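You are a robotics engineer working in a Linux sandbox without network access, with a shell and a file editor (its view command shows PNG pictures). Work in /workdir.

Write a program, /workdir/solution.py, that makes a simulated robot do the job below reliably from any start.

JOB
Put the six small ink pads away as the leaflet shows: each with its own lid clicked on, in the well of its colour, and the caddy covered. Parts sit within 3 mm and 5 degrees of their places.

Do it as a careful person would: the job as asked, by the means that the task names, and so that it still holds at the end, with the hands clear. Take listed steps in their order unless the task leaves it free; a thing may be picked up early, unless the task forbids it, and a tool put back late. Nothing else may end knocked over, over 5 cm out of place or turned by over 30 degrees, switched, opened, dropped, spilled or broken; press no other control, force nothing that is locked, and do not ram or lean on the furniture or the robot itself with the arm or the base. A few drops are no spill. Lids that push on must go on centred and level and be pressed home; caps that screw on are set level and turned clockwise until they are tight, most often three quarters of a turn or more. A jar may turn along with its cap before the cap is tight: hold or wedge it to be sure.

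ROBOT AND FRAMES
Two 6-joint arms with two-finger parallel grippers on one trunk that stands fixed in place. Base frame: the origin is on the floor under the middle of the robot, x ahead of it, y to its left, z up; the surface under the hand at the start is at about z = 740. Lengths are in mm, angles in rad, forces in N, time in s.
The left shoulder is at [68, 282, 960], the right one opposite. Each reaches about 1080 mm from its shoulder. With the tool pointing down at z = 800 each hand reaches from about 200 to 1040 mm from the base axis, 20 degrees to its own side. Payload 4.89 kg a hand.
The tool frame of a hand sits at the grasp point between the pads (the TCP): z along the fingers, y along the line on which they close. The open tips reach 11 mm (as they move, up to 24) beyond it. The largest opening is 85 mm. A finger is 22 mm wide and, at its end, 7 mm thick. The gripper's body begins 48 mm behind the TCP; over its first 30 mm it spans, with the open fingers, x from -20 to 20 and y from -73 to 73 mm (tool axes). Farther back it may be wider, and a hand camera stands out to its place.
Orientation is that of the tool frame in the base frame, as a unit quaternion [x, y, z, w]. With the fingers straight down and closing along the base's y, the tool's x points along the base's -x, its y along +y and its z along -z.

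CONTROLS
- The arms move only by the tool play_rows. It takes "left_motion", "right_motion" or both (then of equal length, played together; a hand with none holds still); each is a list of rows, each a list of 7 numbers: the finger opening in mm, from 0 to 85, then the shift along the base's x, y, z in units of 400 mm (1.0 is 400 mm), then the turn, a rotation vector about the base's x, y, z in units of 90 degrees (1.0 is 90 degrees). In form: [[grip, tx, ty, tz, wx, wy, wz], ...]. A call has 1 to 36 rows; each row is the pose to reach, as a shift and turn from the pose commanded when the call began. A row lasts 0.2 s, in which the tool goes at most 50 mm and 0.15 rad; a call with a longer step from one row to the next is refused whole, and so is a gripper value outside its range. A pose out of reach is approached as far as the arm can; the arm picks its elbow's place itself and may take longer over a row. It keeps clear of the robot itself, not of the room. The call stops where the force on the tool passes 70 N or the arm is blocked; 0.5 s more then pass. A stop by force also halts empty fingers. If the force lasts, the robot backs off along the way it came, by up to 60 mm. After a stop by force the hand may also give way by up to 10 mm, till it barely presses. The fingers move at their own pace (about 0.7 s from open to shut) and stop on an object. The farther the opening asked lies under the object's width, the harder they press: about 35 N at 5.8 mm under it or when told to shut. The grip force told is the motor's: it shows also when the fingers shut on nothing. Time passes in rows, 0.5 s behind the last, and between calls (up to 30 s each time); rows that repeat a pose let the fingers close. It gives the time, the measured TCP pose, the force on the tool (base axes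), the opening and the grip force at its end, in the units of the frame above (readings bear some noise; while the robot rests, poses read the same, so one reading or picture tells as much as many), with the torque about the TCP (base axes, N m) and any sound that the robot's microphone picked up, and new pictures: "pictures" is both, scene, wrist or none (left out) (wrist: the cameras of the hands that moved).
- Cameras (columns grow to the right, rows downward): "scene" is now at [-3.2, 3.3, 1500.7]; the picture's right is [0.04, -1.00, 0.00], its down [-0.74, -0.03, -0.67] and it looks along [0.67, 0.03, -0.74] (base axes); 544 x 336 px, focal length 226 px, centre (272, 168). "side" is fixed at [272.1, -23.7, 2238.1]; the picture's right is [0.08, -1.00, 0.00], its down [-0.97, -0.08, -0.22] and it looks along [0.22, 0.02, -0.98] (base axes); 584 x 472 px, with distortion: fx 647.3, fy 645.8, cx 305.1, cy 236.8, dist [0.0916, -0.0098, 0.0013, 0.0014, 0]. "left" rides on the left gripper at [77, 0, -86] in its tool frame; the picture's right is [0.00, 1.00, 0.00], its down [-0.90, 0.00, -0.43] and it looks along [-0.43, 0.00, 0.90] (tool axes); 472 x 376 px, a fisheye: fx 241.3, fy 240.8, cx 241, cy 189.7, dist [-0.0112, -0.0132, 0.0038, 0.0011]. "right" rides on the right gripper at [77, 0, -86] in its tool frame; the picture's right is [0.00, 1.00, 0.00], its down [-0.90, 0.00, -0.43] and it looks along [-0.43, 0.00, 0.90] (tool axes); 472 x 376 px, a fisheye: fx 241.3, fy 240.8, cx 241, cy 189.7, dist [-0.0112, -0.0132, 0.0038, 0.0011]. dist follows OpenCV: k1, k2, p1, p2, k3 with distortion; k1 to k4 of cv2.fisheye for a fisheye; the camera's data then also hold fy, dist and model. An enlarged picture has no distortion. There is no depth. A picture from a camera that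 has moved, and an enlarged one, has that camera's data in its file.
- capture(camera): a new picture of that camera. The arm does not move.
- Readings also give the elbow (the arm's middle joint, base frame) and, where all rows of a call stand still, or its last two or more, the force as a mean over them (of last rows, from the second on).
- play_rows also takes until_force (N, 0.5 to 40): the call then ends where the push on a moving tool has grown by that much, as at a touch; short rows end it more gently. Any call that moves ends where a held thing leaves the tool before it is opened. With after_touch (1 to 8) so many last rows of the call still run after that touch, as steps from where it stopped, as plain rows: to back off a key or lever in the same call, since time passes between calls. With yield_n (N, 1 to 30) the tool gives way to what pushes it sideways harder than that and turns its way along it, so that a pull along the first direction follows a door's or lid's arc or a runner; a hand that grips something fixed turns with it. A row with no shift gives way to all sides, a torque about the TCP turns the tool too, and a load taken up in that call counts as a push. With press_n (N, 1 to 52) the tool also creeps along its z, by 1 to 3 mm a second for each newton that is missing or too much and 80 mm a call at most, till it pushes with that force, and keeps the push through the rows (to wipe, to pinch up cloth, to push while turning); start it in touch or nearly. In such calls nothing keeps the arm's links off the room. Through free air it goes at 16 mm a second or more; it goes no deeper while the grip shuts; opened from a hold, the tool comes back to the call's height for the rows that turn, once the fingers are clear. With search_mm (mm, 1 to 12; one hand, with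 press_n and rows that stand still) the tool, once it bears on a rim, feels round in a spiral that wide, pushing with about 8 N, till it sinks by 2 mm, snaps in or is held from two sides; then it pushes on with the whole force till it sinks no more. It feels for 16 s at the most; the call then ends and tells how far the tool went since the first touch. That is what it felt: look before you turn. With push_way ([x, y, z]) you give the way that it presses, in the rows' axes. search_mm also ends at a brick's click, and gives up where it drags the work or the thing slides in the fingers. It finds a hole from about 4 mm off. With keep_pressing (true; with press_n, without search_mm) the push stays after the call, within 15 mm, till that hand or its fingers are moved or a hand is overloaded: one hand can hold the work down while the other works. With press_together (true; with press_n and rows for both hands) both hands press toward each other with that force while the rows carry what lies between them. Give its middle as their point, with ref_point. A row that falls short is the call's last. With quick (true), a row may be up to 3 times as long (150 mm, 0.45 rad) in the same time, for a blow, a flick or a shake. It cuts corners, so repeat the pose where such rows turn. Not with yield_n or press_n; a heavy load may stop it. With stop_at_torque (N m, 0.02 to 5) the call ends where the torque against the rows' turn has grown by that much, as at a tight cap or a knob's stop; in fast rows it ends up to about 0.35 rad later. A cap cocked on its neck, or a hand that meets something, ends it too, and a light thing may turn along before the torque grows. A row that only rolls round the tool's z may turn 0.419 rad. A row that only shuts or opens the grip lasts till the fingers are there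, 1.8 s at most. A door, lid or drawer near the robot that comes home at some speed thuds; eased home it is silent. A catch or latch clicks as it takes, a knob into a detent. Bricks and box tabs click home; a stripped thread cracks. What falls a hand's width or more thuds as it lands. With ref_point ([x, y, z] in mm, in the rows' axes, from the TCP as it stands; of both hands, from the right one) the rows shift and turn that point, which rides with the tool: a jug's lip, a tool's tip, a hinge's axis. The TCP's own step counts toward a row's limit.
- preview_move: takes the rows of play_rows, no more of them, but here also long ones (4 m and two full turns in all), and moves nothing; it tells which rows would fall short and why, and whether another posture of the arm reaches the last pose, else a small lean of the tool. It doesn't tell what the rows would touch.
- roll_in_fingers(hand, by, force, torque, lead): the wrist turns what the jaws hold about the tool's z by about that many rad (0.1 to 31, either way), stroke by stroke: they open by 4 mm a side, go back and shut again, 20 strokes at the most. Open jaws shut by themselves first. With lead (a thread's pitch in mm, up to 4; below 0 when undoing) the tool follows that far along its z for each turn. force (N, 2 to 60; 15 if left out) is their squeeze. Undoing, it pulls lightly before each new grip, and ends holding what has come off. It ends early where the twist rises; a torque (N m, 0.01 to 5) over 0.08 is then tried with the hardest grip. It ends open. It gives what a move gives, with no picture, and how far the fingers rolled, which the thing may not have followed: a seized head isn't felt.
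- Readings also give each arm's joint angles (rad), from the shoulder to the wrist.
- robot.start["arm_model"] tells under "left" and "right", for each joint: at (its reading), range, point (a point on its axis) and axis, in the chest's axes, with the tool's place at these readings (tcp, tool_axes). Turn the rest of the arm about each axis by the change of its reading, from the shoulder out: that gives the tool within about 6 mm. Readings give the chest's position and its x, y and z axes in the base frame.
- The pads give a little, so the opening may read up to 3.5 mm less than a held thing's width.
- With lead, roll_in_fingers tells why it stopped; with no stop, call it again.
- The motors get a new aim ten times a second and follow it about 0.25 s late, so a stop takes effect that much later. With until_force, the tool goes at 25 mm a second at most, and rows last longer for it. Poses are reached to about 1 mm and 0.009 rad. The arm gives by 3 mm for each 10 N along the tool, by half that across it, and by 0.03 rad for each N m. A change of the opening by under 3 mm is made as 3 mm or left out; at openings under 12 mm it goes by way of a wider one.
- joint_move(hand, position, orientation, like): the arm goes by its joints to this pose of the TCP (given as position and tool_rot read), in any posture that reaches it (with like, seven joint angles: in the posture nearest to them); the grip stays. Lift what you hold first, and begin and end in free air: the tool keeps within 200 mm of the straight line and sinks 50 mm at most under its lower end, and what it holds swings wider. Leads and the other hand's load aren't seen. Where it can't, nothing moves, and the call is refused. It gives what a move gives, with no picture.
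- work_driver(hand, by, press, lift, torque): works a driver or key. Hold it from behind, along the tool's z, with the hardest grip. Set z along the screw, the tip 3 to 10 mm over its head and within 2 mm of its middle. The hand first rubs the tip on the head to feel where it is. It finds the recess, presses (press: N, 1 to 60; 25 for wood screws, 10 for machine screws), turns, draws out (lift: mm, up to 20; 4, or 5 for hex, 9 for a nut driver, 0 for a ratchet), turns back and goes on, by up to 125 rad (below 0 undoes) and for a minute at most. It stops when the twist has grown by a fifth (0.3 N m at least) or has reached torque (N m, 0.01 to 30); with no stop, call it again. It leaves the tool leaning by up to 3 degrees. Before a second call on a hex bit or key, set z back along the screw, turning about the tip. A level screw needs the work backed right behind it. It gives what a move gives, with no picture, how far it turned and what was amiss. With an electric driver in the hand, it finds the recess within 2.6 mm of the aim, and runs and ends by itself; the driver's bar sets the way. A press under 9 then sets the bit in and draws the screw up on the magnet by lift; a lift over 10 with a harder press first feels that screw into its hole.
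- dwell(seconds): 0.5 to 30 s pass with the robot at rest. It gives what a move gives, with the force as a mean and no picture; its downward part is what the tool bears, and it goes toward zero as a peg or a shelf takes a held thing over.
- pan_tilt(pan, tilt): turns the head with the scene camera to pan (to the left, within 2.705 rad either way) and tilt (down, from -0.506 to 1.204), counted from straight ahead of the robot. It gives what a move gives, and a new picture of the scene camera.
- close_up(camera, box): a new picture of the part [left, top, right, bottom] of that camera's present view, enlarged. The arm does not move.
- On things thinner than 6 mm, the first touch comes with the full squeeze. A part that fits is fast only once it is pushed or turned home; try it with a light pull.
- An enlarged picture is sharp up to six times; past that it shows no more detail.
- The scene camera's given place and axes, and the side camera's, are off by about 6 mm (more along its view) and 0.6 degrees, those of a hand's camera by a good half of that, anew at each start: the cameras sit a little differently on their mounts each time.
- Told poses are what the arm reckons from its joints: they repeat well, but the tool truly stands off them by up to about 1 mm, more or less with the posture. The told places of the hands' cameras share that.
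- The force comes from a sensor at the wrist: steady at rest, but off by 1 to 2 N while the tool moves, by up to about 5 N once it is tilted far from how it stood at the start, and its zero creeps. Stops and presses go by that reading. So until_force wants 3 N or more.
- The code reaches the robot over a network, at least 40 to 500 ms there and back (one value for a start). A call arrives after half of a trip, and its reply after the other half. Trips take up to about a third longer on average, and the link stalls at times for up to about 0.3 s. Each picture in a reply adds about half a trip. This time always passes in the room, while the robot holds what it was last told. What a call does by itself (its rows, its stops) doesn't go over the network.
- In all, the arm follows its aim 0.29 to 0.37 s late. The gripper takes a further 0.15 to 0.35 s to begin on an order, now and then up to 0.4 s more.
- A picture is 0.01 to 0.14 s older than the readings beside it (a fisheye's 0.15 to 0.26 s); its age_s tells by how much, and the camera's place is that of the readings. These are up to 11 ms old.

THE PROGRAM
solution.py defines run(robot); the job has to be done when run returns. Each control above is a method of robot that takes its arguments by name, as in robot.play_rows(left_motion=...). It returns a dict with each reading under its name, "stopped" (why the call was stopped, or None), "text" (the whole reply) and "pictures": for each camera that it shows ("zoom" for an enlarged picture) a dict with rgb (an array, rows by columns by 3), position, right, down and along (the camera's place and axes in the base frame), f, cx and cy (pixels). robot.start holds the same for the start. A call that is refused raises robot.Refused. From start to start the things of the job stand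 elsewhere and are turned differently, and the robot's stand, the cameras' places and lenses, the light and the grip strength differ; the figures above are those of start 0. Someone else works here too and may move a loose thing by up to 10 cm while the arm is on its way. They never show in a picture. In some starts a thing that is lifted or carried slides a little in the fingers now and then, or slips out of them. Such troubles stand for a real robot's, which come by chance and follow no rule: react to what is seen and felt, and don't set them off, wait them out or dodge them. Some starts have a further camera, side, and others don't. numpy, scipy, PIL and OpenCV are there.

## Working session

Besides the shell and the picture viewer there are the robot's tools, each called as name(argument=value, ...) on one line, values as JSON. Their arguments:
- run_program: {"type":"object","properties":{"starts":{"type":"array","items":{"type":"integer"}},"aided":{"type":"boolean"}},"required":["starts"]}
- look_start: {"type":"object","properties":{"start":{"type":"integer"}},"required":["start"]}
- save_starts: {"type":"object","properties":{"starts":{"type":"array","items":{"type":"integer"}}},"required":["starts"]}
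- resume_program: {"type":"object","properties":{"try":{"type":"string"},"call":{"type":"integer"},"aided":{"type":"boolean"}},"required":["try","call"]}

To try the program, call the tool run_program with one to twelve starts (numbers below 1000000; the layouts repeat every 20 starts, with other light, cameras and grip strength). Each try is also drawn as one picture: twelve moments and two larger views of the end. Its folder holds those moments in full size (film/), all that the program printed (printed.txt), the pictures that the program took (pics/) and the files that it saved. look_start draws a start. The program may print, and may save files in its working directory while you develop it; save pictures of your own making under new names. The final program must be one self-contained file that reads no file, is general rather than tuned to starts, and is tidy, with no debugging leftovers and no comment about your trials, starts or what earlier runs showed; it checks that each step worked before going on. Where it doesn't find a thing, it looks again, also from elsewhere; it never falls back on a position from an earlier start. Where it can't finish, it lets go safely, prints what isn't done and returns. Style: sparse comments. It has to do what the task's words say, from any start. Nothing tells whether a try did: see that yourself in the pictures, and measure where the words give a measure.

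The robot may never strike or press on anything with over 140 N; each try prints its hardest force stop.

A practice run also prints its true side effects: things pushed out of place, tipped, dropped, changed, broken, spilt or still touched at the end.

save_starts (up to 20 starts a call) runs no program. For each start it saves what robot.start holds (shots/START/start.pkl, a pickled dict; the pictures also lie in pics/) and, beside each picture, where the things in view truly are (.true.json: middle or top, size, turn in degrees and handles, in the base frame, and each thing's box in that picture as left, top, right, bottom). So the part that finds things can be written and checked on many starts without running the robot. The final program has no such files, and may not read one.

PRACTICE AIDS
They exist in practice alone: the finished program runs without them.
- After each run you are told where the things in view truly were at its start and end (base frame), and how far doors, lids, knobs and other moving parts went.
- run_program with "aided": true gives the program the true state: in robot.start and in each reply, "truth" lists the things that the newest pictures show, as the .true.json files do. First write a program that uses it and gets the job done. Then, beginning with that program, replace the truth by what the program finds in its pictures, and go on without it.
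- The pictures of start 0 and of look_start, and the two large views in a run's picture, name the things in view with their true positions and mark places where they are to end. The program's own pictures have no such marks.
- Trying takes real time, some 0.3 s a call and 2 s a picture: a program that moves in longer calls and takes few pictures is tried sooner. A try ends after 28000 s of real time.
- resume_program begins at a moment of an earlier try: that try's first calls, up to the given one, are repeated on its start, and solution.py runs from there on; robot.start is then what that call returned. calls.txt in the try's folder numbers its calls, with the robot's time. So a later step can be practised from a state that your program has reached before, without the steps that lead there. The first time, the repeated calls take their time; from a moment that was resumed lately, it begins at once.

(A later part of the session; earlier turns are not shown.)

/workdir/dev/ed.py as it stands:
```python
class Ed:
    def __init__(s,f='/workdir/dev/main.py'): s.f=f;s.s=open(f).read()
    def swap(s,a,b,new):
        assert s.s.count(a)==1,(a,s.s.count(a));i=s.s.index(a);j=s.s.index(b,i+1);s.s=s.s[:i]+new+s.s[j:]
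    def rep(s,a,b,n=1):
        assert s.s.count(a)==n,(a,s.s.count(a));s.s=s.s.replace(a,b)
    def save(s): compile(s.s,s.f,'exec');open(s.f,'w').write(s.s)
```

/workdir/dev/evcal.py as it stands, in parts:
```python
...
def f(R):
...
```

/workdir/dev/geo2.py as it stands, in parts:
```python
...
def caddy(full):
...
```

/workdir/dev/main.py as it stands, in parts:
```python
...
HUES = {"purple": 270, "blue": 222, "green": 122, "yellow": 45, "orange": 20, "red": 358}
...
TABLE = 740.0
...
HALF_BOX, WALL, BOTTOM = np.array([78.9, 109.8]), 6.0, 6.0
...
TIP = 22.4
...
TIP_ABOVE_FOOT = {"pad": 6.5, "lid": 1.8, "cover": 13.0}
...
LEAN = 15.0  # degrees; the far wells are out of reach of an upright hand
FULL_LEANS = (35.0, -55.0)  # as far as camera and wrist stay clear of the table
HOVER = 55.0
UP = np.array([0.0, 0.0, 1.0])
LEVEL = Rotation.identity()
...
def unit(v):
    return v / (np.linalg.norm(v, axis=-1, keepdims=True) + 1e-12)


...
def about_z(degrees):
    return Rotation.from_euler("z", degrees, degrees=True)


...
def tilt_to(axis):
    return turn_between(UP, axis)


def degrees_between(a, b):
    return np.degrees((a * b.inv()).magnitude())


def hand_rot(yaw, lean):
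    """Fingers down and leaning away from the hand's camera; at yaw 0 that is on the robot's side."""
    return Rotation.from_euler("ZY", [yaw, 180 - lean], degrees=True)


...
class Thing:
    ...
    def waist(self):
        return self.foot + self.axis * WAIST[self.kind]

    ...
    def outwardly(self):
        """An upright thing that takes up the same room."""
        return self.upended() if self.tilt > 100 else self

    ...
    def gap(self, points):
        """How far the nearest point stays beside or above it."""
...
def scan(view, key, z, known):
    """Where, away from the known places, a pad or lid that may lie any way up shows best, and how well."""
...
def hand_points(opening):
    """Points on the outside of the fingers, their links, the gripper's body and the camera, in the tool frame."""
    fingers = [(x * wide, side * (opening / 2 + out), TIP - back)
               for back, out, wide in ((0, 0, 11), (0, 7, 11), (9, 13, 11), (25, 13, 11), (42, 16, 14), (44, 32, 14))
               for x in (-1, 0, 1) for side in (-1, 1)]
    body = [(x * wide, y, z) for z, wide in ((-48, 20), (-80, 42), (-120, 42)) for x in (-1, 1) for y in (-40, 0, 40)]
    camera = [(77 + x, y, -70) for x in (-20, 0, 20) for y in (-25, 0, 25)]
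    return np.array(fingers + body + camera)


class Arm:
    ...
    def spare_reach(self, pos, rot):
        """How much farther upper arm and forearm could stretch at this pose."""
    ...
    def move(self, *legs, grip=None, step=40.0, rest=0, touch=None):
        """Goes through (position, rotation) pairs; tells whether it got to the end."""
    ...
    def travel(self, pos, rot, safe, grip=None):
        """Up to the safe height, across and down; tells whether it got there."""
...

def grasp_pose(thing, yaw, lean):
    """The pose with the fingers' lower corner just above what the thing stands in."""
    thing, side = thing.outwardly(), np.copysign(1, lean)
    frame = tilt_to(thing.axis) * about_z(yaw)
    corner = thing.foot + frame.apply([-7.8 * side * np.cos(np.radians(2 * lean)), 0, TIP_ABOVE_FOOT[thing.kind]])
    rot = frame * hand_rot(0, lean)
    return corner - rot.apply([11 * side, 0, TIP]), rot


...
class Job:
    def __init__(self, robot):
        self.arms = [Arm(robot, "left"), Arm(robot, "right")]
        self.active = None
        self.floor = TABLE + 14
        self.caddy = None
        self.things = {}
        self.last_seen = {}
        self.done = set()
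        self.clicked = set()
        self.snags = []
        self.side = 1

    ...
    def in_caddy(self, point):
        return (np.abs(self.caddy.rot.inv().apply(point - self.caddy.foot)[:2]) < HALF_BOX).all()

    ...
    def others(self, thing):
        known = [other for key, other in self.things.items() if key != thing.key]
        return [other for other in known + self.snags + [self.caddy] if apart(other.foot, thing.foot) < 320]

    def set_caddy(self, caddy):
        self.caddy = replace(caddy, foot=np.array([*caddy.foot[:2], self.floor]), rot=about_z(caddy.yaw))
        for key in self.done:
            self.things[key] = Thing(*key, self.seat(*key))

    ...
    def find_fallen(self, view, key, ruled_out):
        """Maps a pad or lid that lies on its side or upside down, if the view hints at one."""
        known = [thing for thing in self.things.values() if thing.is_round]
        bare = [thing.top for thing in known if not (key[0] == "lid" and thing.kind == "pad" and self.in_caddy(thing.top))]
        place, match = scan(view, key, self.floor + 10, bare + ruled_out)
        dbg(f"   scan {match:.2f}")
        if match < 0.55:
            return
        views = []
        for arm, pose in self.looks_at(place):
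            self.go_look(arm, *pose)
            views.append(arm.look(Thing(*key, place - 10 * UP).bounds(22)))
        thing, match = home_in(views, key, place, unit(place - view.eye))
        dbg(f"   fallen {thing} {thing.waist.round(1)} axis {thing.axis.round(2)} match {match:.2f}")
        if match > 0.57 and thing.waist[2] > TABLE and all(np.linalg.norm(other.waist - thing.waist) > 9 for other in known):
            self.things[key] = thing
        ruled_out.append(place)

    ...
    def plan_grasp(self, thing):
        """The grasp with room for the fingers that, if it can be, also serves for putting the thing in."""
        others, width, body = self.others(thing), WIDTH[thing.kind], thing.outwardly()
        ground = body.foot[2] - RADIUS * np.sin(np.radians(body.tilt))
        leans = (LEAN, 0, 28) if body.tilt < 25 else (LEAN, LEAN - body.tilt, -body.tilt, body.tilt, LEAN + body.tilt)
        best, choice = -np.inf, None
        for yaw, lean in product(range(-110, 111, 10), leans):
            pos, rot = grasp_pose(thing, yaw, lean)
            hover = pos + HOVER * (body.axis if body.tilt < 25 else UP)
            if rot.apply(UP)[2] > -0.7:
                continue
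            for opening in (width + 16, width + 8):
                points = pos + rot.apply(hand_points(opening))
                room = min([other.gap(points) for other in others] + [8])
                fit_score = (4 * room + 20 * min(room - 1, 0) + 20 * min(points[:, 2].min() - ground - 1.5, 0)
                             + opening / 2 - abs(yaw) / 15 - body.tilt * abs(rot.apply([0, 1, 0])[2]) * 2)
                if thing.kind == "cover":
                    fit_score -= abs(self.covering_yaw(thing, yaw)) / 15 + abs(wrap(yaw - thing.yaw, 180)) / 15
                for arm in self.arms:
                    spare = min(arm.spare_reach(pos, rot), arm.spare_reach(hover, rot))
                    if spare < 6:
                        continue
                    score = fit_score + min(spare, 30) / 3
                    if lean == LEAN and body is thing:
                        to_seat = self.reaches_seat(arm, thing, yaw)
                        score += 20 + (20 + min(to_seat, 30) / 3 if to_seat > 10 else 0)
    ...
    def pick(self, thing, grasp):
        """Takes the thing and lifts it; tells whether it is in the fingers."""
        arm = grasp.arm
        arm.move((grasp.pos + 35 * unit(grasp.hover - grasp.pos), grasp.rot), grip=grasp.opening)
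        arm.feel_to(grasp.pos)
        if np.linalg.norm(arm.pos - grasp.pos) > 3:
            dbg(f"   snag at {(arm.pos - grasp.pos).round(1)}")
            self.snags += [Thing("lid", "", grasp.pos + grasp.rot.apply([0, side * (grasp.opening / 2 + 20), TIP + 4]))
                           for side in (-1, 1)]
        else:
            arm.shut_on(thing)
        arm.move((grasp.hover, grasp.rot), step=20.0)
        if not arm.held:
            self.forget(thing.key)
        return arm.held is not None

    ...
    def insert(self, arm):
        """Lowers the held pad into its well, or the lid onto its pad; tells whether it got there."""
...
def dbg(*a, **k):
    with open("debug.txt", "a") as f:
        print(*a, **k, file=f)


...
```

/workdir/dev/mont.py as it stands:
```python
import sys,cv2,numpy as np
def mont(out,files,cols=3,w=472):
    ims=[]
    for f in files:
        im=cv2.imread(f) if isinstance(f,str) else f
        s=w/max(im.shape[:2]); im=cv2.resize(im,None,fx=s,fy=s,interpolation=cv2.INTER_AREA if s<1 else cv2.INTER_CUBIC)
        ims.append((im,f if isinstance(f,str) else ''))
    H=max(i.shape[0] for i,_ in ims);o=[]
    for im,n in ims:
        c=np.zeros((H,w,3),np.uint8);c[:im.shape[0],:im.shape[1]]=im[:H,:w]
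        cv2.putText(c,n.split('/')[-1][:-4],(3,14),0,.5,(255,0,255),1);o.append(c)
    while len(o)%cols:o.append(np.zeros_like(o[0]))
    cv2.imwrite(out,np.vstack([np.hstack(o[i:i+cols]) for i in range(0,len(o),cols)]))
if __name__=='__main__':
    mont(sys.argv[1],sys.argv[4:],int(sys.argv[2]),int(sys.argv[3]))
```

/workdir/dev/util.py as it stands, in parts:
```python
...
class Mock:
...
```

View /tmp/a.png

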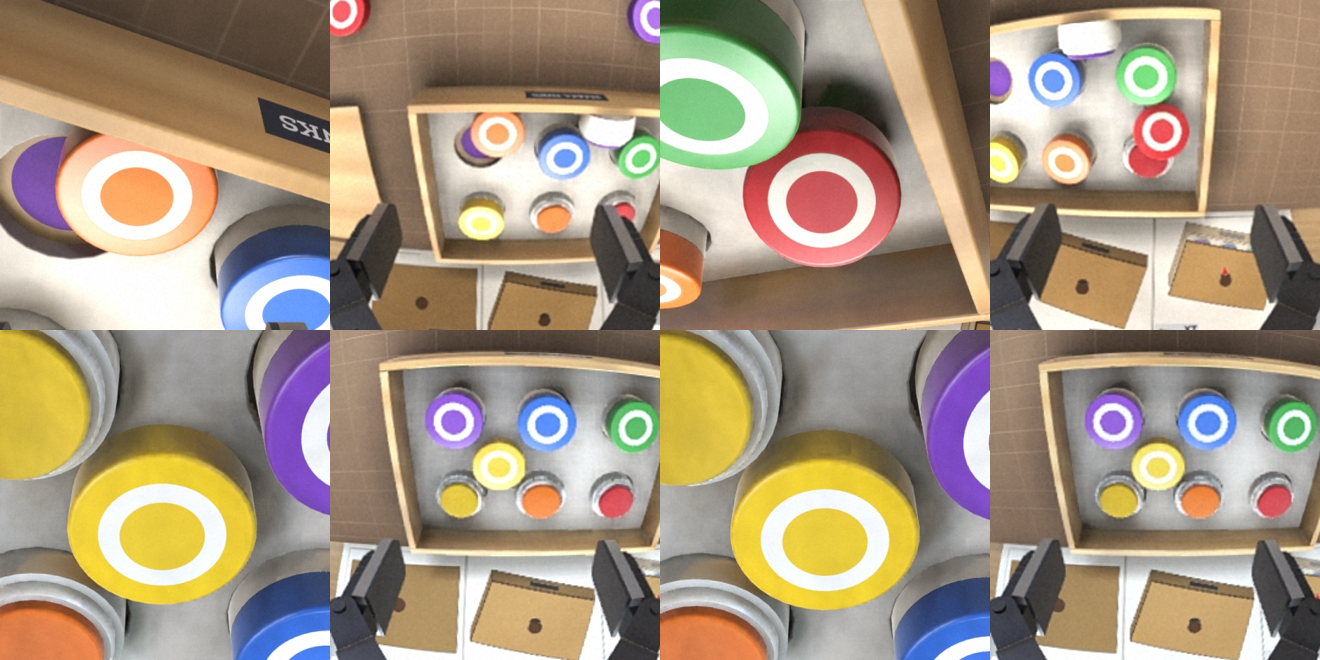

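```bash
cd /workdir && cat > dev/evplan.py <<'P'
import sys,time; sys.path.insert(0,'/workdir/dev')
from util import *
import main
main.dbg=lambda *a,**k:None
def scene(n,caddy,done):
    j=Job(Mock(n));j.floor=754.;j.done=set(done);j.set_caddy(Thing('caddy','',np.array([*caddy,754.]),LEVEL));return j
def dense(opening):
    P=[(x*w,s*(opening/2+o),TIP-b) for b in np.arange(0,44,2.) for w in [np.interp(b,[0,25,42],[11,11,14])] for o in (0,np.interp(b,[0,9,25,42],[7,13,13,16])) for x in np.linspace(-1,1,7) for s in (-1,1)]
    return np.vstack([P,hand_points(opening)])
pads=[('pad',c) for c in HUES];L=lambda *c:[('lid',k) for k in c]
cases=[(scene(9,(770,0),pads[1:]+L('blue','green','yellow','orange')),Thing('lid','red',np.array([782,73.5,768]),tilt_to(unit(np.array([-.45,.08,.89]))))),
 (scene(7,(720.2,50.5),pads+L('purple','blue','green')),Thing('lid','yellow',np.array([724.9,18.3,761]))),
 (scene(9,(770,0),pads[1:]+L('blue','green','yellow')),Thing('lid','orange',np.array([720.4,-48.3,761.])))]
if __name__=='__main__':
  for j,t in cases:
    for k in range(4):
        t0=time.time();g=j.plan_grasp(t);t0=time.time()-t0
        r=[min((o.gap(g.pos+g.rot.apply(f(g.opening))),str(o)) for o in j.others(t)) for f in (hand_points,dense)]
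        print(t,g.arm.name,g.rot.as_euler('ZYX',degrees=True).round(),g.opening,g.pos,[(round(float(a),1),b) for a,b in r],f'{t0:.1f}s')
        if hasattr(j,'snagged'): j.snagged.append(g.rot)
        else: break
P
python dev/evplan.py
```

```text
red lid left [-177.   42. -174.] 56.0 [768.46  75.56 790.51] [(-1.4, 'caddy'), (-1.4, 'caddy')] 0.1s
yellow lid left [ -90.   15. -180.] 48.0 [724.9   16.37 787.28] [(-2.1, 'orange pad'), (-2.1, 'orange pad')] 0.1s
orange lid left [-150.   15.  180.] 56.0 [718.73 -49.26 787.28] [(-0.9, 'caddy'), (-2.9, 'caddy')] 0.1s
```

```bash
cd /workdir && python - <<'P'
import sys; sys.path.insert(0,'dev')
from ed import Ed
e=Ed()
e.rep('''    fingers = [(x * wide, side * (opening / 2 + out), TIP - back)
               for back, out, wide in ((0, 0, 11), (0, 7, 11), (9, 13, 11), (25, 13, 11), (42, 16, 14), (44, 32, 14))
               for x in (-1, 0, 1) for side in (-1, 1)]''','''    sections = [(0, 0, 11), (0, 7, 11), *((back, 13, 11) for back in (9, 14, 19, 25)),
                (31, 14, 12), (37, 15, 13), (42, 16, 14), (44, 32, 14)]
    fingers = [(x * wide, side * (opening / 2 + out), TIP - back)
               for (back, out, wide), x, side in product(sections, (-1, 0, 1), (-1, 1))]''')
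e.rep('''def grasp_pose(thing, yaw, lean):
    """The pose with the fingers' lower corner just above what the thing stands in."""
    thing, side = thing.outwardly(), np.copysign(1, lean)
    frame = tilt_to(thing.axis) * about_z(yaw)
    corner = thing.foot + frame.apply([-7.8 * side * np.cos(np.radians(2 * lean)), 0, TIP_ABOVE_FOOT[thing.kind]])''','''def grasp_pose(thing, yaw, lean, offset=0.0):
    """The pose with the fingers' lower corner just above what the thing stands in."""
    thing, side = thing.outwardly(), np.copysign(1, lean)
    frame, inset = tilt_to(thing.axis) * about_z(yaw), 7.8 * np.cos(np.radians(2 * lean)) + offset
    corner = thing.foot + frame.apply([-side * inset, 0, TIP_ABOVE_FOOT[thing.kind]])''')
e.swap('        leans = (LEAN, 0, 28) if','                if thing.kind == "cover":\n                    fit_score','''        leans = [0, 28] if body.tilt < 10 else [0, -body.tilt, body.tilt, LEAN - body.tilt, LEAN + body.tilt]
        styles = [(LEAN, 0), *product(leans, (-3, 0, 4, 8) if thing.is_round else (0,))]
        best, choice = -np.inf, None
        for yaw, (lean, offset) in product(range(-110, 111, 10), styles):
            pos, rot = grasp_pose(thing, yaw, lean, offset)
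            hover = pos + HOVER * (body.axis if body.tilt < 25 else UP)
            if rot.apply(UP)[2] > -0.7:
                continue
            snag_risk = sum(np.exp(-(degrees_between(rot, snagged) / 25) ** 2) for snagged in self.snagged)
            for opening in (width + 16, width + 8):
                points = pos + rot.apply(hand_points(opening))
                room = min([other.gap(points) for other in others] + [8])
                fit_score = (4 * room + 20 * min(room - 1, 0) + 20 * min(points[:, 2].min() - ground - 1.5, 0)
                             + opening / 2 - abs(yaw) / 15 - abs(offset) - 60 * snag_risk
                             - body.tilt * abs(rot.apply([0, 1, 0])[2]) * 2)
''')
e.rep("self.snags = []","self.snagged = []",2)
e.rep("known + self.snags + [self.caddy]","known + [self.caddy]")
e.rep('''        if np.linalg.norm(arm.pos - grasp.pos) > 3:''','''        if np.linalg.norm(arm.pos - grasp.pos) > 5:''')
e.swap('            self.snags += [Thing','        else:\n            arm.shut_on','            self.snagged.append(grasp.rot)\n')
e.rep('''        place, match = scan(view, key, self.floor + 10, bare + ruled_out)''','''        place, match = scan(view, key, self.floor + 14, bare + ruled_out)''')
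e.rep("if match < 0.55:","if match < 0.6:")
e.rep('''        if match > 0.57 and thing.waist[2] > TABLE and all(np.linalg.norm(other.waist - thing.waist) > 9 for other in known):
''','''        unknown = all(np.linalg.norm(other.waist - thing.waist) > 9 for other in known)
        if unknown and thing.waist[2] > TABLE and match > (0.47 if self.in_caddy(thing.waist) else 0.6):
''')
e.save()
P
python dev/evplan.py; python dev/evflip.py 'runs/021*'
```

```text
red lid left [-177.   42. -174.] 56.0 [768.46  75.56 790.51] [(-1.4, 'caddy'), (-1.4, 'caddy')] 0.3s
red lid left [157.  42. 174.] 48.0 [768.57  76.22 790.51] [(-1.3, 'caddy'), (-2.8, 'caddy')] 0.3s
red lid left [ 179.   -0. -175.] 56.0 [774.43  75.73 794.04] [(-1.2, 'caddy'), (-1.2, 'caddy')] 0.3s
red lid left [140.  11. 167.] 48.0 [776.4   69.9  794.74] [(-0.6, 'caddy'), (-1.7, 'caddy')] 0.3s
yellow lid left [180.   0. 180.] 56.0 [720.1  18.3 785.2] [(2.1, 'blue lid'), (2.1, 'blue lid')] 0.2s
yellow lid left [ 90.   0. 180.] 56.0 [724.9  19.1 785.2] [(0.4, 'orange pad'), (0.4, 'blue lid')] 0.2s
yellow lid left [ -90.    0. -180.] 56.0 [724.9  17.5 785.2] [(0.0, 'yellow pad'), (0.0, 'purple lid')] 0.2s
yellow lid left [180.   0. 180.] 56.0 [720.1  18.3 785.2] [(2.1, 'blue lid'), (2.1, 'blue lid')] 0.2s
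orange lid left [-150.   15.  180.] 56.0 [718.73 -49.26 787.28] [(-0.9, 'caddy'), (-2.9, 'caddy')] 0.2s
orange lid left [ 90.  15. 180.] 48.0 [720.4  -46.37 787.28] [(-0.7, 'caddy'), (-0.7, 'caddy')] 0.2s
orange lid left [ -90.   15. -180.] 48.0 [720.4  -50.23 787.28] [(-0.7, 'caddy'), (-0.7, 'caddy')] 0.2s
orange lid left [120.  15. 180.] 56.0 [719.44 -46.63 787.28] [(-1.7, 'caddy'), (-2.9, 'caddy')] 0.2s
start18 flipped purple pad: scan 0.85/2 0.84/2 0.76/1 (2.7s) | 0.73 off [0.9 0.6 0.2] ang 2 (7.0s)
start18 deck purple pad: scan 0.74/1 0.68/1 0.65/2 (2.5s) | 0.71 off [0.8 0.1 0.6] ang 5 (6.9s)
start18 flipped blue lid: scan 0.81/1 0.81/3 0.78/3 (0.9s) | 0.85 off [2.9 0.5 0.2] ang 2 (8.3s)
start18 deck blue lid: scan 0.86/2 0.84/2 0.81/1 (0.9s) | 0.78 off [ 2.5 -0.1 -1.4] ang 3 (7.9s)
start18 side green pad: scan 0.68/3 0.69/140 0.74/2 (2.7s) | 0.69 off [0.8 0.6 0.7] ang 0 (7.0s)
start18 side yellow pad: scan 0.71/4 0.70/193 0.65/2 (2.3s) | 0.60 off [ 0.  -2.2  0.5] ang 2 (7.0s)
start18 flipped yellow lid: scan 0.79/1 0.77/1 0.75/0 (3.3s) | 0.68 off [0.7 0.4 0.8] ang 1 (7.0s)
start51 flipped purple pad: scan 0.86/3 0.86/1 0.75/3 (1.2s) | 0.81 off [-1.2 -0.  -0.5] ang 3 (7.0s)
start51 deck purple pad: scan 0.75/2 0.73/1 0.63/2 (1.6s) | 0.70 off [-1.1 -0.3 -1.2] ang 3 (6.9s)
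start51 flipped blue lid: scan 0.79/0 0.80/1 0.80/1 (0.7s) | 0.86 off [ 0.3  0.9 -1.3] ang 1 (7.0s)
start51 deck blue lid: scan 0.85/1 0.85/1 0.83/2 (0.8s) | 0.81 off [ 0.1 -0.  -0.9] ang 2 (6.7s)
start51 side green pad: scan 0.66/3 0.69/2 0.63/2 (1.2s) | 0.67 off [-0.8  2.4  0.9] ang 1 (7.1s)
start51 side red lid: scan 0.76/19 0.78/14 0.58/20 (2.2s) | 0.73 off [ -8.7  14.8 -10.1] ang 1 (6.9s)
start51 side yellow pad: scan 0.70/9 0.74/9 0.66/201 (1.9s) | 0.66 off [ 4.2 -6.4 -0.4] ang 4 (7.1s)
start51 flipped yellow lid: scan 0.81/16 0.80/21 0.79/22 (3.8s) | 0.86 off [ 26.2   3.5 -13.5] ang 90 (6.9s)
```

```bash
cd /workdir && python - <<'P'
import sys; sys.path.insert(0,'dev')
from ed import Ed
e=Ed()
e.rep('''        """How far the nearest point stays beside or above it."""''','''        """How far the nearest point stays beside or above it; in the caddy, within its walls."""''')
e.rep('''        if self.kind == "caddy":
            aside = np.maximum(aside, -aside - WALL)''','''        if self.kind == "caddy" and np.median(aside) < 0:
            aside = -aside - WALL''')
e.save()
P
python dev/evplan.py
```

```text
red lid left [140.  11. 167.] 48.0 [776.4   69.9  794.74] [(-0.6, 'caddy'), (-1.7, 'caddy')] 0.3s
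red lid left [152.  -1. 171.] 48.0 [779.89  69.38 797.38] [(-1.1, 'caddy'), (-2.8, 'caddy')] 0.3s
red lid left [140.  11. 167.] 48.0 [776.4   69.9  794.74] [(-0.6, 'caddy'), (-1.7, 'caddy')] 0.4s
red lid left [-111.   22. -152.] 48.0 [769.29  73.92 791.08] [(-2.5, 'green lid'), (-4.0, 'green lid')] 0.4s
yellow lid left [180.   0. 180.] 56.0 [720.1  18.3 785.2] [(2.1, 'blue lid'), (2.1, 'blue lid')] 0.2s
yellow lid left [ 90.   0. 180.] 56.0 [724.9  19.1 785.2] [(0.4, 'orange pad'), (0.4, 'blue lid')] 0.2s
yellow lid left [ -90.    0. -180.] 56.0 [724.9  17.5 785.2] [(0.0, 'yellow pad'), (0.0, 'purple lid')] 0.2s
yellow lid left [180.   0. 180.] 56.0 [720.1  18.3 785.2] [(2.1, 'blue lid'), (2.1, 'blue lid')] 0.2s
orange lid left [-150.    0. -180.] 48.0 [725.77 -45.2  785.2 ] [(0.6, 'caddy'), (0.4, 'caddy')] 0.2s
orange lid left [-160.   15. -180.] 56.0 [718.59 -48.96 787.28] [(-1.9, 'caddy'), (-2.8, 'caddy')] 0.2s
orange lid left [180.  28. 180.] 48.0 [707.23 -48.3  787.74] [(-0.8, 'caddy'), (-1.8, 'blue lid')] 0.2s
orange lid left [-170.    0. -180.] 48.0 [715.67 -49.13 785.2 ] [(0.1, 'blue lid'), (0.1, 'blue lid')] 0.2s
```

```bash
cd /workdir && python - <<'P'
import sys; sys.path.insert(0,'dev')
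from ed import Ed
e=Ed()
e.rep('''                             + opening / 2 - abs(yaw) / 15 - abs(offset) - 60 * snag_risk
''','''                             + opening / 2 - abs(yaw) / 15 - abs(offset) - 60 * snag_risk
                             + 15 * (FULL_LEANS[1] <= lean <= FULL_LEANS[0])
''')
e.save()
P
cat > dev/exp_drop.py <<'P'
_insert = Job.insert
_rng = np.random.default_rng()
_dropped = set()
def insert(self, arm):
    key = arm.held.key
    if key not in _dropped and _rng.random() < 0.5:
        _dropped.add(key)
        for _ in range(100):
            place = self.caddy.foot + [_rng.uniform(-85, 55), _rng.uniform(-115, 115), 0]
            place[2] = self.safe
            rot = hand_rot(_rng.uniform(-20, 20), _rng.uniform(5, 25))
            if arm.spare_reach(place, rot) > 15: break
        arm.travel(place, rot, self.safe)
        arm.held = None
        dbg(f"   DROP at {(place - self.caddy.foot).round()[:2]}")
        arm.move(grip=60)
        raise Dropped
    return _insert(self, arm)
Job.insert = insert
P
cat dev/main.py dev/exp_drop.py > solution.py
```

```text
(no output)
```

run_program(starts=[41,43,44,45,46,48], aided=true)

```text
start 41: the program ran to its end; ended at 1516 s after 893 calls; force stops 0; side effects: none; picture: runs/024_start41/film.png
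truly, at the start (base frame, mm): ink caddy middle [870.0, 0.0, 768.0], turned -90.0 degrees; small ink pad middle [772.0, 246.0, 759.0], turned -18.0 degrees; small ink pad middle [896.0, 210.0, 759.0], turned 43.0 degrees; small ink pad middle [970.0, 329.0, 759.0], turned -115.0 degrees; small ink pad middle [833.0, 200.0, 759.0], turned -96.0 degrees; small ink pad middle [820.0, 366.0, 759.0], turned 100.0 degrees; small ink pad middle [608.0, 123.0, 751.0], turned 166.0 degrees; caddy cover middle [880.0, -275.0, 764.0], turned -90.0 degrees; small ink lid middle [572.0, -7.0, 746.0], turned 18.0 degrees; small ink lid middle [705.0, 389.0, 754.0], turned 71.0 degrees; small ink lid middle [646.0, -225.0, 754.0], turned -102.0 degrees; small ink lid middle [629.0, -331.0, 751.0], turned 133.0 degrees; small ink lid middle [755.0, -308.0, 754.0], turned 136.0 degrees; small ink lid middle [695.0, -155.0, 754.0], turned 95.0 degrees; brown project board middle [810.0, 0.0, 744.0], turned -90.0 degrees
truly, at the end (base frame, mm): ink caddy middle [863.0, 0.0, 768.0], turned -87.0 degrees; small ink pad middle [807.0, 80.0, 780.0], turned -121.0 degrees; small ink pad middle [895.0, 1.0, 765.0], turned 52.0 degrees; small ink pad middle [898.0, -62.0, 765.0], turned -148.0 degrees; small ink pad middle [827.0, 61.0, 765.0], turned -83.0 degrees; small ink pad middle [830.0, -1.0, 765.0], turned 102.0 degrees; small ink pad middle [834.0, -66.0, 765.0], turned -102.0 degrees; caddy cover middle [880.0, -275.0, 764.0], turned -90.0 degrees; small ink lid middle [572.0, -7.0, 746.0], turned 18.0 degrees; small ink lid middle [895.0, 1.0, 775.0], turned 74.0 degrees; small ink lid middle [898.0, -62.0, 775.0], turned -102.0 degrees; small ink lid middle [798.0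, 3.0, 781.0], turned 94.0 degrees; small ink lid middle [830.0, -1.0, 775.0], turned 50.0 degrees; small ink lid middle [834.0, -66.0, 775.0], turned 100.0 degrees; folded teal t-shirt middle [745.0, -582.0, 771.0], turned -89.0 degrees; folded teal t-shirt middle [748.0, -578.0, 750.0], turned -91.0 degrees
purple pad: slipped out of the fingers
green pad: slipped out of the fingers
green pad: slipped out of the fingers
orange pad: slipped out of the fingers
red pad: slipped out of the fingers
red pad: it isn't to be seen
red pad: it isn't to be seen
blue lid: slipped out of the fingers
green lid: slipped out of the fingers
green lid: it isn't to be seen
green lid: it isn't to be seen
Not done: red pad, green lid, red lid, cover

start 43: the program ran to its end; ended at 2063 s after 1024 calls; force stops 0; side effects: none; picture: runs/024_start43/film.png
truly, at the start (base frame, mm): ink caddy middle [822.0, 0.0, 768.0], turned -90.0 degrees; small ink pad middle [835.0, 422.0, 759.0], turned -174.0 degrees; small ink pad middle [727.0, 173.0, 759.0], turned -54.0 degrees; small ink pad middle [930.0, 312.0, 759.0], turned 72.0 degrees; small ink pad middle [806.0, 174.0, 759.0], turned 125.0 degrees; small ink pad middle [783.0, 247.0, 759.0], turned 10.0 degrees; small ink pad middle [599.0, 325.0, 759.0], turned 64.0 degrees; caddy cover middle [832.0, -275.0, 764.0], turned -90.0 degrees; small ink lid middle [589.0, -332.0, 753.0], turned 85.0 degrees; small ink lid middle [621.0, 158.0, 754.0], turned -168.0 degrees; small ink lid middle [581.0, -149.0, 751.0], turned 6.0 degrees; small ink lid middle [554.0, -83.0, 746.0], turned 85.0 degrees; small ink lid middle [671.0, -253.0, 754.0], turned -135.0 degrees; small ink lid middle [531.0,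 128.0, 746.0], turned -137.0 degrees; brown project board middle [761.0, -1.0, 744.0], turned -90.0 degrees; folded teal t-shirt middle [695.0, -582.0, 771.0], turned -89.0 degrees
truly, at the end (base frame, mm): ink caddy middle [834.0, -2.0, 768.0], turned -89.0 degrees; small ink pad middle [866.0, 63.0, 765.0], turned -133.0 degrees; small ink pad middle [867.0, -1.0, 765.0], turned -63.0 degrees; small ink pad middle [867.0, -65.0, 765.0], turned 38.0 degrees; small ink pad middle [801.0, 63.0, 766.0], turned 158.0 degrees; small ink pad middle [801.0, -3.0, 765.0], turned 12.0 degrees; small ink pad middle [801.0, -66.0, 765.0], turned -134.0 degrees; caddy cover middle [833.0, -275.0, 764.0], turned -90.0 degrees; small ink lid middle [589.0, -332.0, 753.0], turned 85.0 degrees; small ink lid middle [772.0, -77.0, 781.0], turned 87.0 degrees; small ink lid middle [867.0, -65.0, 775.0], turned 5.0 degrees; small ink lid middle [780.0, 31.0, 773.0], turned -144.0 degrees; small ink lid middle [801.0, -3.0, 775.0], turned 159.0 degrees; small ink lid middle [801.0, -66.0, 775.0], turned -135.0 degrees; folded teal t-shirt middle [695.0, -582.0, 771.0], turned -89.0 degrees; folded teal t-shirt middle [698.0, -578.0, 750.0], turned -91.0 degrees
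purple pad: slipped out of the fingers
orange pad: slipped out of the fingers
blue lid: slipped out of the fingers
green lid: slipped out of the fingers
orange lid: slipped out of the fingers
red lid: it can't be measured
red lid: it can't be measured
Not done: green lid, orange lid, red lid, cover

start 44: the program ran to its end; ended at 1854 s after 1039 calls; force stops 0; side effects: none; picture: runs/024_start44/film.png
truly, at the start (base frame, mm): ink caddy middle [820.0, -50.0, 768.0], turned -90.0 degrees; small ink pad middle [881.0, 209.0, 759.0], turned 139.0 degrees; small ink pad middle [809.0, 144.0, 759.0], turned 32.0 degrees; small ink pad middle [810.0, 387.0, 757.0], turned 30.0 degrees; small ink pad middle [738.0, 159.0, 759.0], turned -170.0 degrees; small ink pad middle [747.0, 386.0, 758.0], turned -82.0 degrees; small ink pad middle [616.0, 154.0, 759.0], turned 176.0 degrees; caddy cover middle [793.0, -308.0, 764.0], turned 83.0 degrees; small ink lid middle [545.0, -360.0, 746.0], turned -133.0 degrees; small ink lid middle [583.0, -94.0, 752.0], turned 53.0 degrees; small ink lid middle [632.0, -18.0, 754.0], turned -78.0 degrees; small ink lid middle [647.0, 84.0, 754.0], turned 120.0 degrees; small ink lid middle [650.0, -410.0, 754.0], turned -90.0 degrees; small ink lid middle [597.0, -276.0, 754.0], turned 75.0 degrees; folded teal t-shirt middle [695.0, -632.0, 771.0], turned -89.0 degrees; folded teal t-shirt middle [698.0, -628.0, 750.0], turned -91.0 degrees
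truly, at the end (base frame, mm): ink caddy middle [755.0, -8.0, 768.0], turned -83.0 degrees; small ink pad middle [702.0, -56.0, 781.0], turned 85.0 degrees; small ink pad middle [787.0, -4.0, 765.0], turned 69.0 degrees; small ink pad middle [796.0, -68.0, 765.0], turned 163.0 degrees; small ink pad middle [714.0, 52.0, 765.0], turned -151.0 degrees; small ink pad middle [722.0, -11.0, 765.0], turned 25.0 degrees; small ink pad middle [732.0, -76.0, 765.0], turned -174.0 degrees; caddy cover middle [793.0, -308.0, 764.0], turned 82.0 degrees; small ink lid middle [545.0, -360.0, 746.0], turned -133.0 degrees; small ink lid middle [787.0, -4.0, 775.0], turned 52.0 degrees; small ink lid middle [578.0, -15.0, 751.0], turned -101.0 degrees; small ink lid middle [714.0, 52.0, 775.0], turned -136.0 degrees; small ink lid middle [722.0, -11.0, 775.0], turned -115.0 degrees; small ink lid middle [714.0, -97.0, 776.0], turned -90.0 degrees; folded teal t-shirt middle [695.0, -632.0, 771.0], turned -89.0 degrees; folded teal t-shirt middle [698.0, -628.0, 750.0], turned -91.0 degrees
purple pad: slipped out of the fingers
blue pad: slipped out of the fingers
green pad: slipped out of the fingers
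yellow pad: slipped out of the fingers
red pad: slipped out of the fingers
purple lid: slipped out of the fingers
purple lid: it isn't to be seen
purple lid: it isn't to be seen
blue lid: slipped out of the fingers
green lid: slipped out of the fingers
yellow lid: slipped out of the fingers
Not done: red pad, purple lid, yellow lid, red lid, cover

start 45: the program ran to its end; ended at 1345 s after 781 calls; force stops 0; side effects: none; picture: runs/024_start45/film.png
truly, at the start (base frame, mm): ink caddy middle [823.0, 96.0, 768.0], turned -90.0 degrees; small ink pad middle [749.0, 373.0, 759.0], turned -7.0 degrees; small ink pad middle [797.0, 274.0, 759.0], turned -97.0 degrees; small ink pad middle [871.0, 532.0, 758.0], turned 131.0 degrees; small ink pad middle [875.0, 276.0, 759.0], turned -90.0 degrees; small ink pad middle [754.0, 489.0, 759.0], turned -19.0 degrees; small ink pad middle [587.0, 444.0, 757.0], turned 85.0 degrees; caddy cover middle [831.0, -179.0, 764.0], turned -90.0 degrees; small ink lid middle [560.0, -243.0, 746.0], turned 118.0 degrees; small ink lid middle [623.0, 291.0, 754.0], turned -114.0 degrees; small ink lid middle [671.0, 98.0, 754.0], turned 74.0 degrees; small ink lid middle [579.0, -97.0, 751.0], turned 56.0 degrees; small ink lid middle [569.0, -18.0, 746.0], turned -92.0 degrees; small ink lid middle [670.0, -148.0, 754.0], turned -106.0 degrees; brown project board middle [763.0, 97.0, 744.0], turned -90.0 degrees
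truly, at the end (base frame, mm): ink caddy middle [822.0, 97.0, 768.0], turned -91.0 degrees; small ink pad middle [857.0, 160.0, 765.0], turned -9.0 degrees; small ink pad middle [854.0, 96.0, 765.0], turned -9.0 degrees; small ink pad middle [853.0, 32.0, 765.0], turned -157.0 degrees; small ink pad middle [791.0, 162.0, 765.0], turned -156.0 degrees; small ink pad middle [789.0, 97.0, 765.0], turned -22.0 degrees; small ink pad middle [788.0, 34.0, 765.0], turned 96.0 degrees; caddy cover middle [822.0, 98.0, 799.0], turned -91.0 degrees; small ink lid middle [857.0, 160.0, 775.0], turned -154.0 degrees; small ink lid middle [854.0, 96.0, 775.0], turned -114.0 degrees; small ink lid middle [853.0, 32.0, 775.0], turned -38.0 degrees; small ink lid middle [791.0, 162.0, 775.0], turned 52.0 degrees; small ink lid middle [789.0, 97.0, 775.0], turned -92.0 degrees; small ink lid middle [788.0, 34.0, 775.0], turned -106.0 degrees; folded teal t-shirt middle [695.0, -482.0, 771.0], turned -89.0 degrees; folded teal t-shirt middle [698.0, -478.0, 750.0], turned -91.0 degrees
purple pad: slipped out of the fingers
purple pad: slipped out of the fingers
blue pad: slipped out of the fingers
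green pad: slipped out of the fingers
green pad: slipped out of the fingers
yellow pad: slipped out of the fingers
orange pad: slipped out of the fingers
yellow lid: slipped out of the fingers
red lid: slipped out of the fingers
All pads are put away and the caddy is covered.

start 46: the program ran to its end; ended at 878 s after 425 calls; force stops 0; side effects: none; picture: runs/024_start46/film.png
truly, at the start (base frame, mm): ink caddy middle [689.0, 72.0, 768.0], turned -89.0 degrees; small ink pad middle [666.0, 343.0, 759.0], turned 31.0 degrees; small ink pad middle [639.0, 279.0, 759.0], turned -81.0 degrees; small ink pad middle [686.0, 412.0, 759.0], turned 141.0 degrees; small ink pad middle [711.0, 255.0, 759.0], turned 86.0 degrees; small ink pad middle [822.0, 312.0, 759.0], turned 45.0 degrees; small ink pad middle [574.0, 372.0, 759.0], turned -179.0 degrees; caddy cover middle [730.0, -225.0, 764.0], turned -90.0 degrees; small ink lid middle [608.0, -355.0, 754.0], turned -21.0 degrees; small ink lid middle [529.0, 48.0, 754.0], turned -83.0 degrees; small ink lid middle [365.0, 24.0, 746.0], turned -171.0 degrees; small ink lid middle [548.0, -217.0, 754.0], turned -138.0 degrees; small ink lid middle [414.0, -231.0, 746.0], turned -31.0 degrees; small ink lid middle [503.0, 205.0, 754.0], turned 108.0 degrees; brown project board middle [660.0, 50.0, 744.0], turned -90.0 degrees
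truly, at the end (base frame, mm): ink caddy middle [689.0, 67.0, 768.0], turned -89.0 degrees; small ink pad middle [720.0, 131.0, 765.0], turned 71.0 degrees; small ink pad middle [721.0, 68.0, 765.0], turned -91.0 degrees; small ink pad middle [722.0, 3.0, 765.0], turned 84.0 degrees; small ink pad middle [655.0, 130.0, 765.0], turned 91.0 degrees; small ink pad middle [657.0, 66.0, 765.0], turned 45.0 degrees; small ink pad middle [657.0, 1.0, 765.0], turned -165.0 degrees; caddy cover middle [689.0, 66.0, 799.0], turned -89.0 degrees; small ink lid middle [720.0, 131.0, 775.0], turned -21.0 degrees; small ink lid middle [721.0, 68.0, 775.0], turned -115.0 degrees; small ink lid middle [722.0, 3.0, 775.0], turned -171.0 degrees; small ink lid middle [655.0, 130.0, 775.0], turned -133.0 degrees; small ink lid middle [657.0, 66.0, 775.0], turned -31.0 degrees; small ink lid middle [657.0, 1.0, 775.0], turned 105.0 degrees; folded teal t-shirt middle [595.0, -532.0, 771.0], turned -89.0 degrees; folded teal t-shirt middle [598.0, -528.0, 750.0], turned -91.0 degrees
purple pad: slipped out of the fingers
orange lid: slipped out of the fingers
All pads are put away and the caddy is covered.

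start 48: the program ran to its end; ended at 2023 s after 1117 calls; force stops 0; side effects: none; picture: runs/024_start48/film.png
truly, at the start (base frame, mm): ink caddy middle [815.0, -39.0, 768.0], turned -91.0 degrees; small ink pad middle [938.0, 336.0, 757.0], turned 61.0 degrees; small ink pad middle [762.0, 117.0, 759.0], turned -119.0 degrees; small ink pad middle [763.0, 398.0, 758.0], turned 93.0 degrees; small ink pad middle [842.0, 125.0, 759.0], turned 163.0 degrees; small ink pad middle [836.0, 390.0, 759.0], turned 178.0 degrees; small ink pad middle [676.0, 202.0, 759.0], turned -73.0 degrees; caddy cover middle [822.0, -314.0, 764.0], turned -91.0 degrees; small ink lid middle [606.0, -265.0, 754.0], turned -89.0 degrees; small ink lid middle [584.0, -172.0, 754.0], turned -75.0 degrees; small ink lid middle [675.0, -439.0, 754.0], turned 110.0 degrees; small ink lid middle [635.0, 98.0, 754.0], turned -163.0 degrees; small ink lid middle [606.0, -400.0, 754.0], turned -114.0 degrees; small ink lid middle [509.0, 48.0, 746.0], turned -160.0 degrees; brown project board middle [755.0, -39.0, 744.0], turned -91.0 degrees
truly, at the end (base frame, mm): ink caddy middle [817.0, -49.0, 768.0], turned -92.0 degrees; small ink pad middle [851.0, 13.0, 765.0], turned 88.0 degrees; small ink pad middle [849.0, -50.0, 765.0], turned -82.0 degrees; small ink pad middle [846.0, -114.0, 765.0], turned 140.0 degrees; small ink pad middle [785.0, 16.0, 765.0], turned -118.0 degrees; small ink pad middle [783.0, -47.0, 765.0], turned -141.0 degrees; small ink pad middle [781.0, -112.0, 765.0], turned -115.0 degrees; caddy cover middle [822.0, -314.0, 764.0], turned -91.0 degrees; small ink lid middle [656.0, -49.0, 754.0], turned -128.0 degrees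; small ink lid middle [849.0, -50.0, 775.0], turned -77.0 degrees; small ink lid middle [846.0, -114.0, 775.0], turned 117.0 degrees; small ink lid middle [785.0, 16.0, 775.0], turned -167.0 degrees; small ink lid middle [783.0, -47.0, 775.0], turned 3.0 degrees; small ink lid middle [872.0, 32.0, 776.0], turned -155.0 degrees; folded teal t-shirt middle [695.0, -632.0, 771.0], turned -89.0 degrees; folded teal t-shirt middle [698.0, -628.0, 750.0], turned -91.0 degrees
blue pad: slipped out of the fingers
green pad: slipped out of the fingers
orange pad: slipped out of the fingers
purple lid: slipped out of the fingers
purple lid: slipped out of the fingers
blue lid: slipped out of the fingers
green lid: slipped out of the fingers
yellow lid: slipped out of the fingers
orange lid: slipped out of the fingers
red lid: slipped out of the fingers
Not done: purple lid, red lid, cover
```

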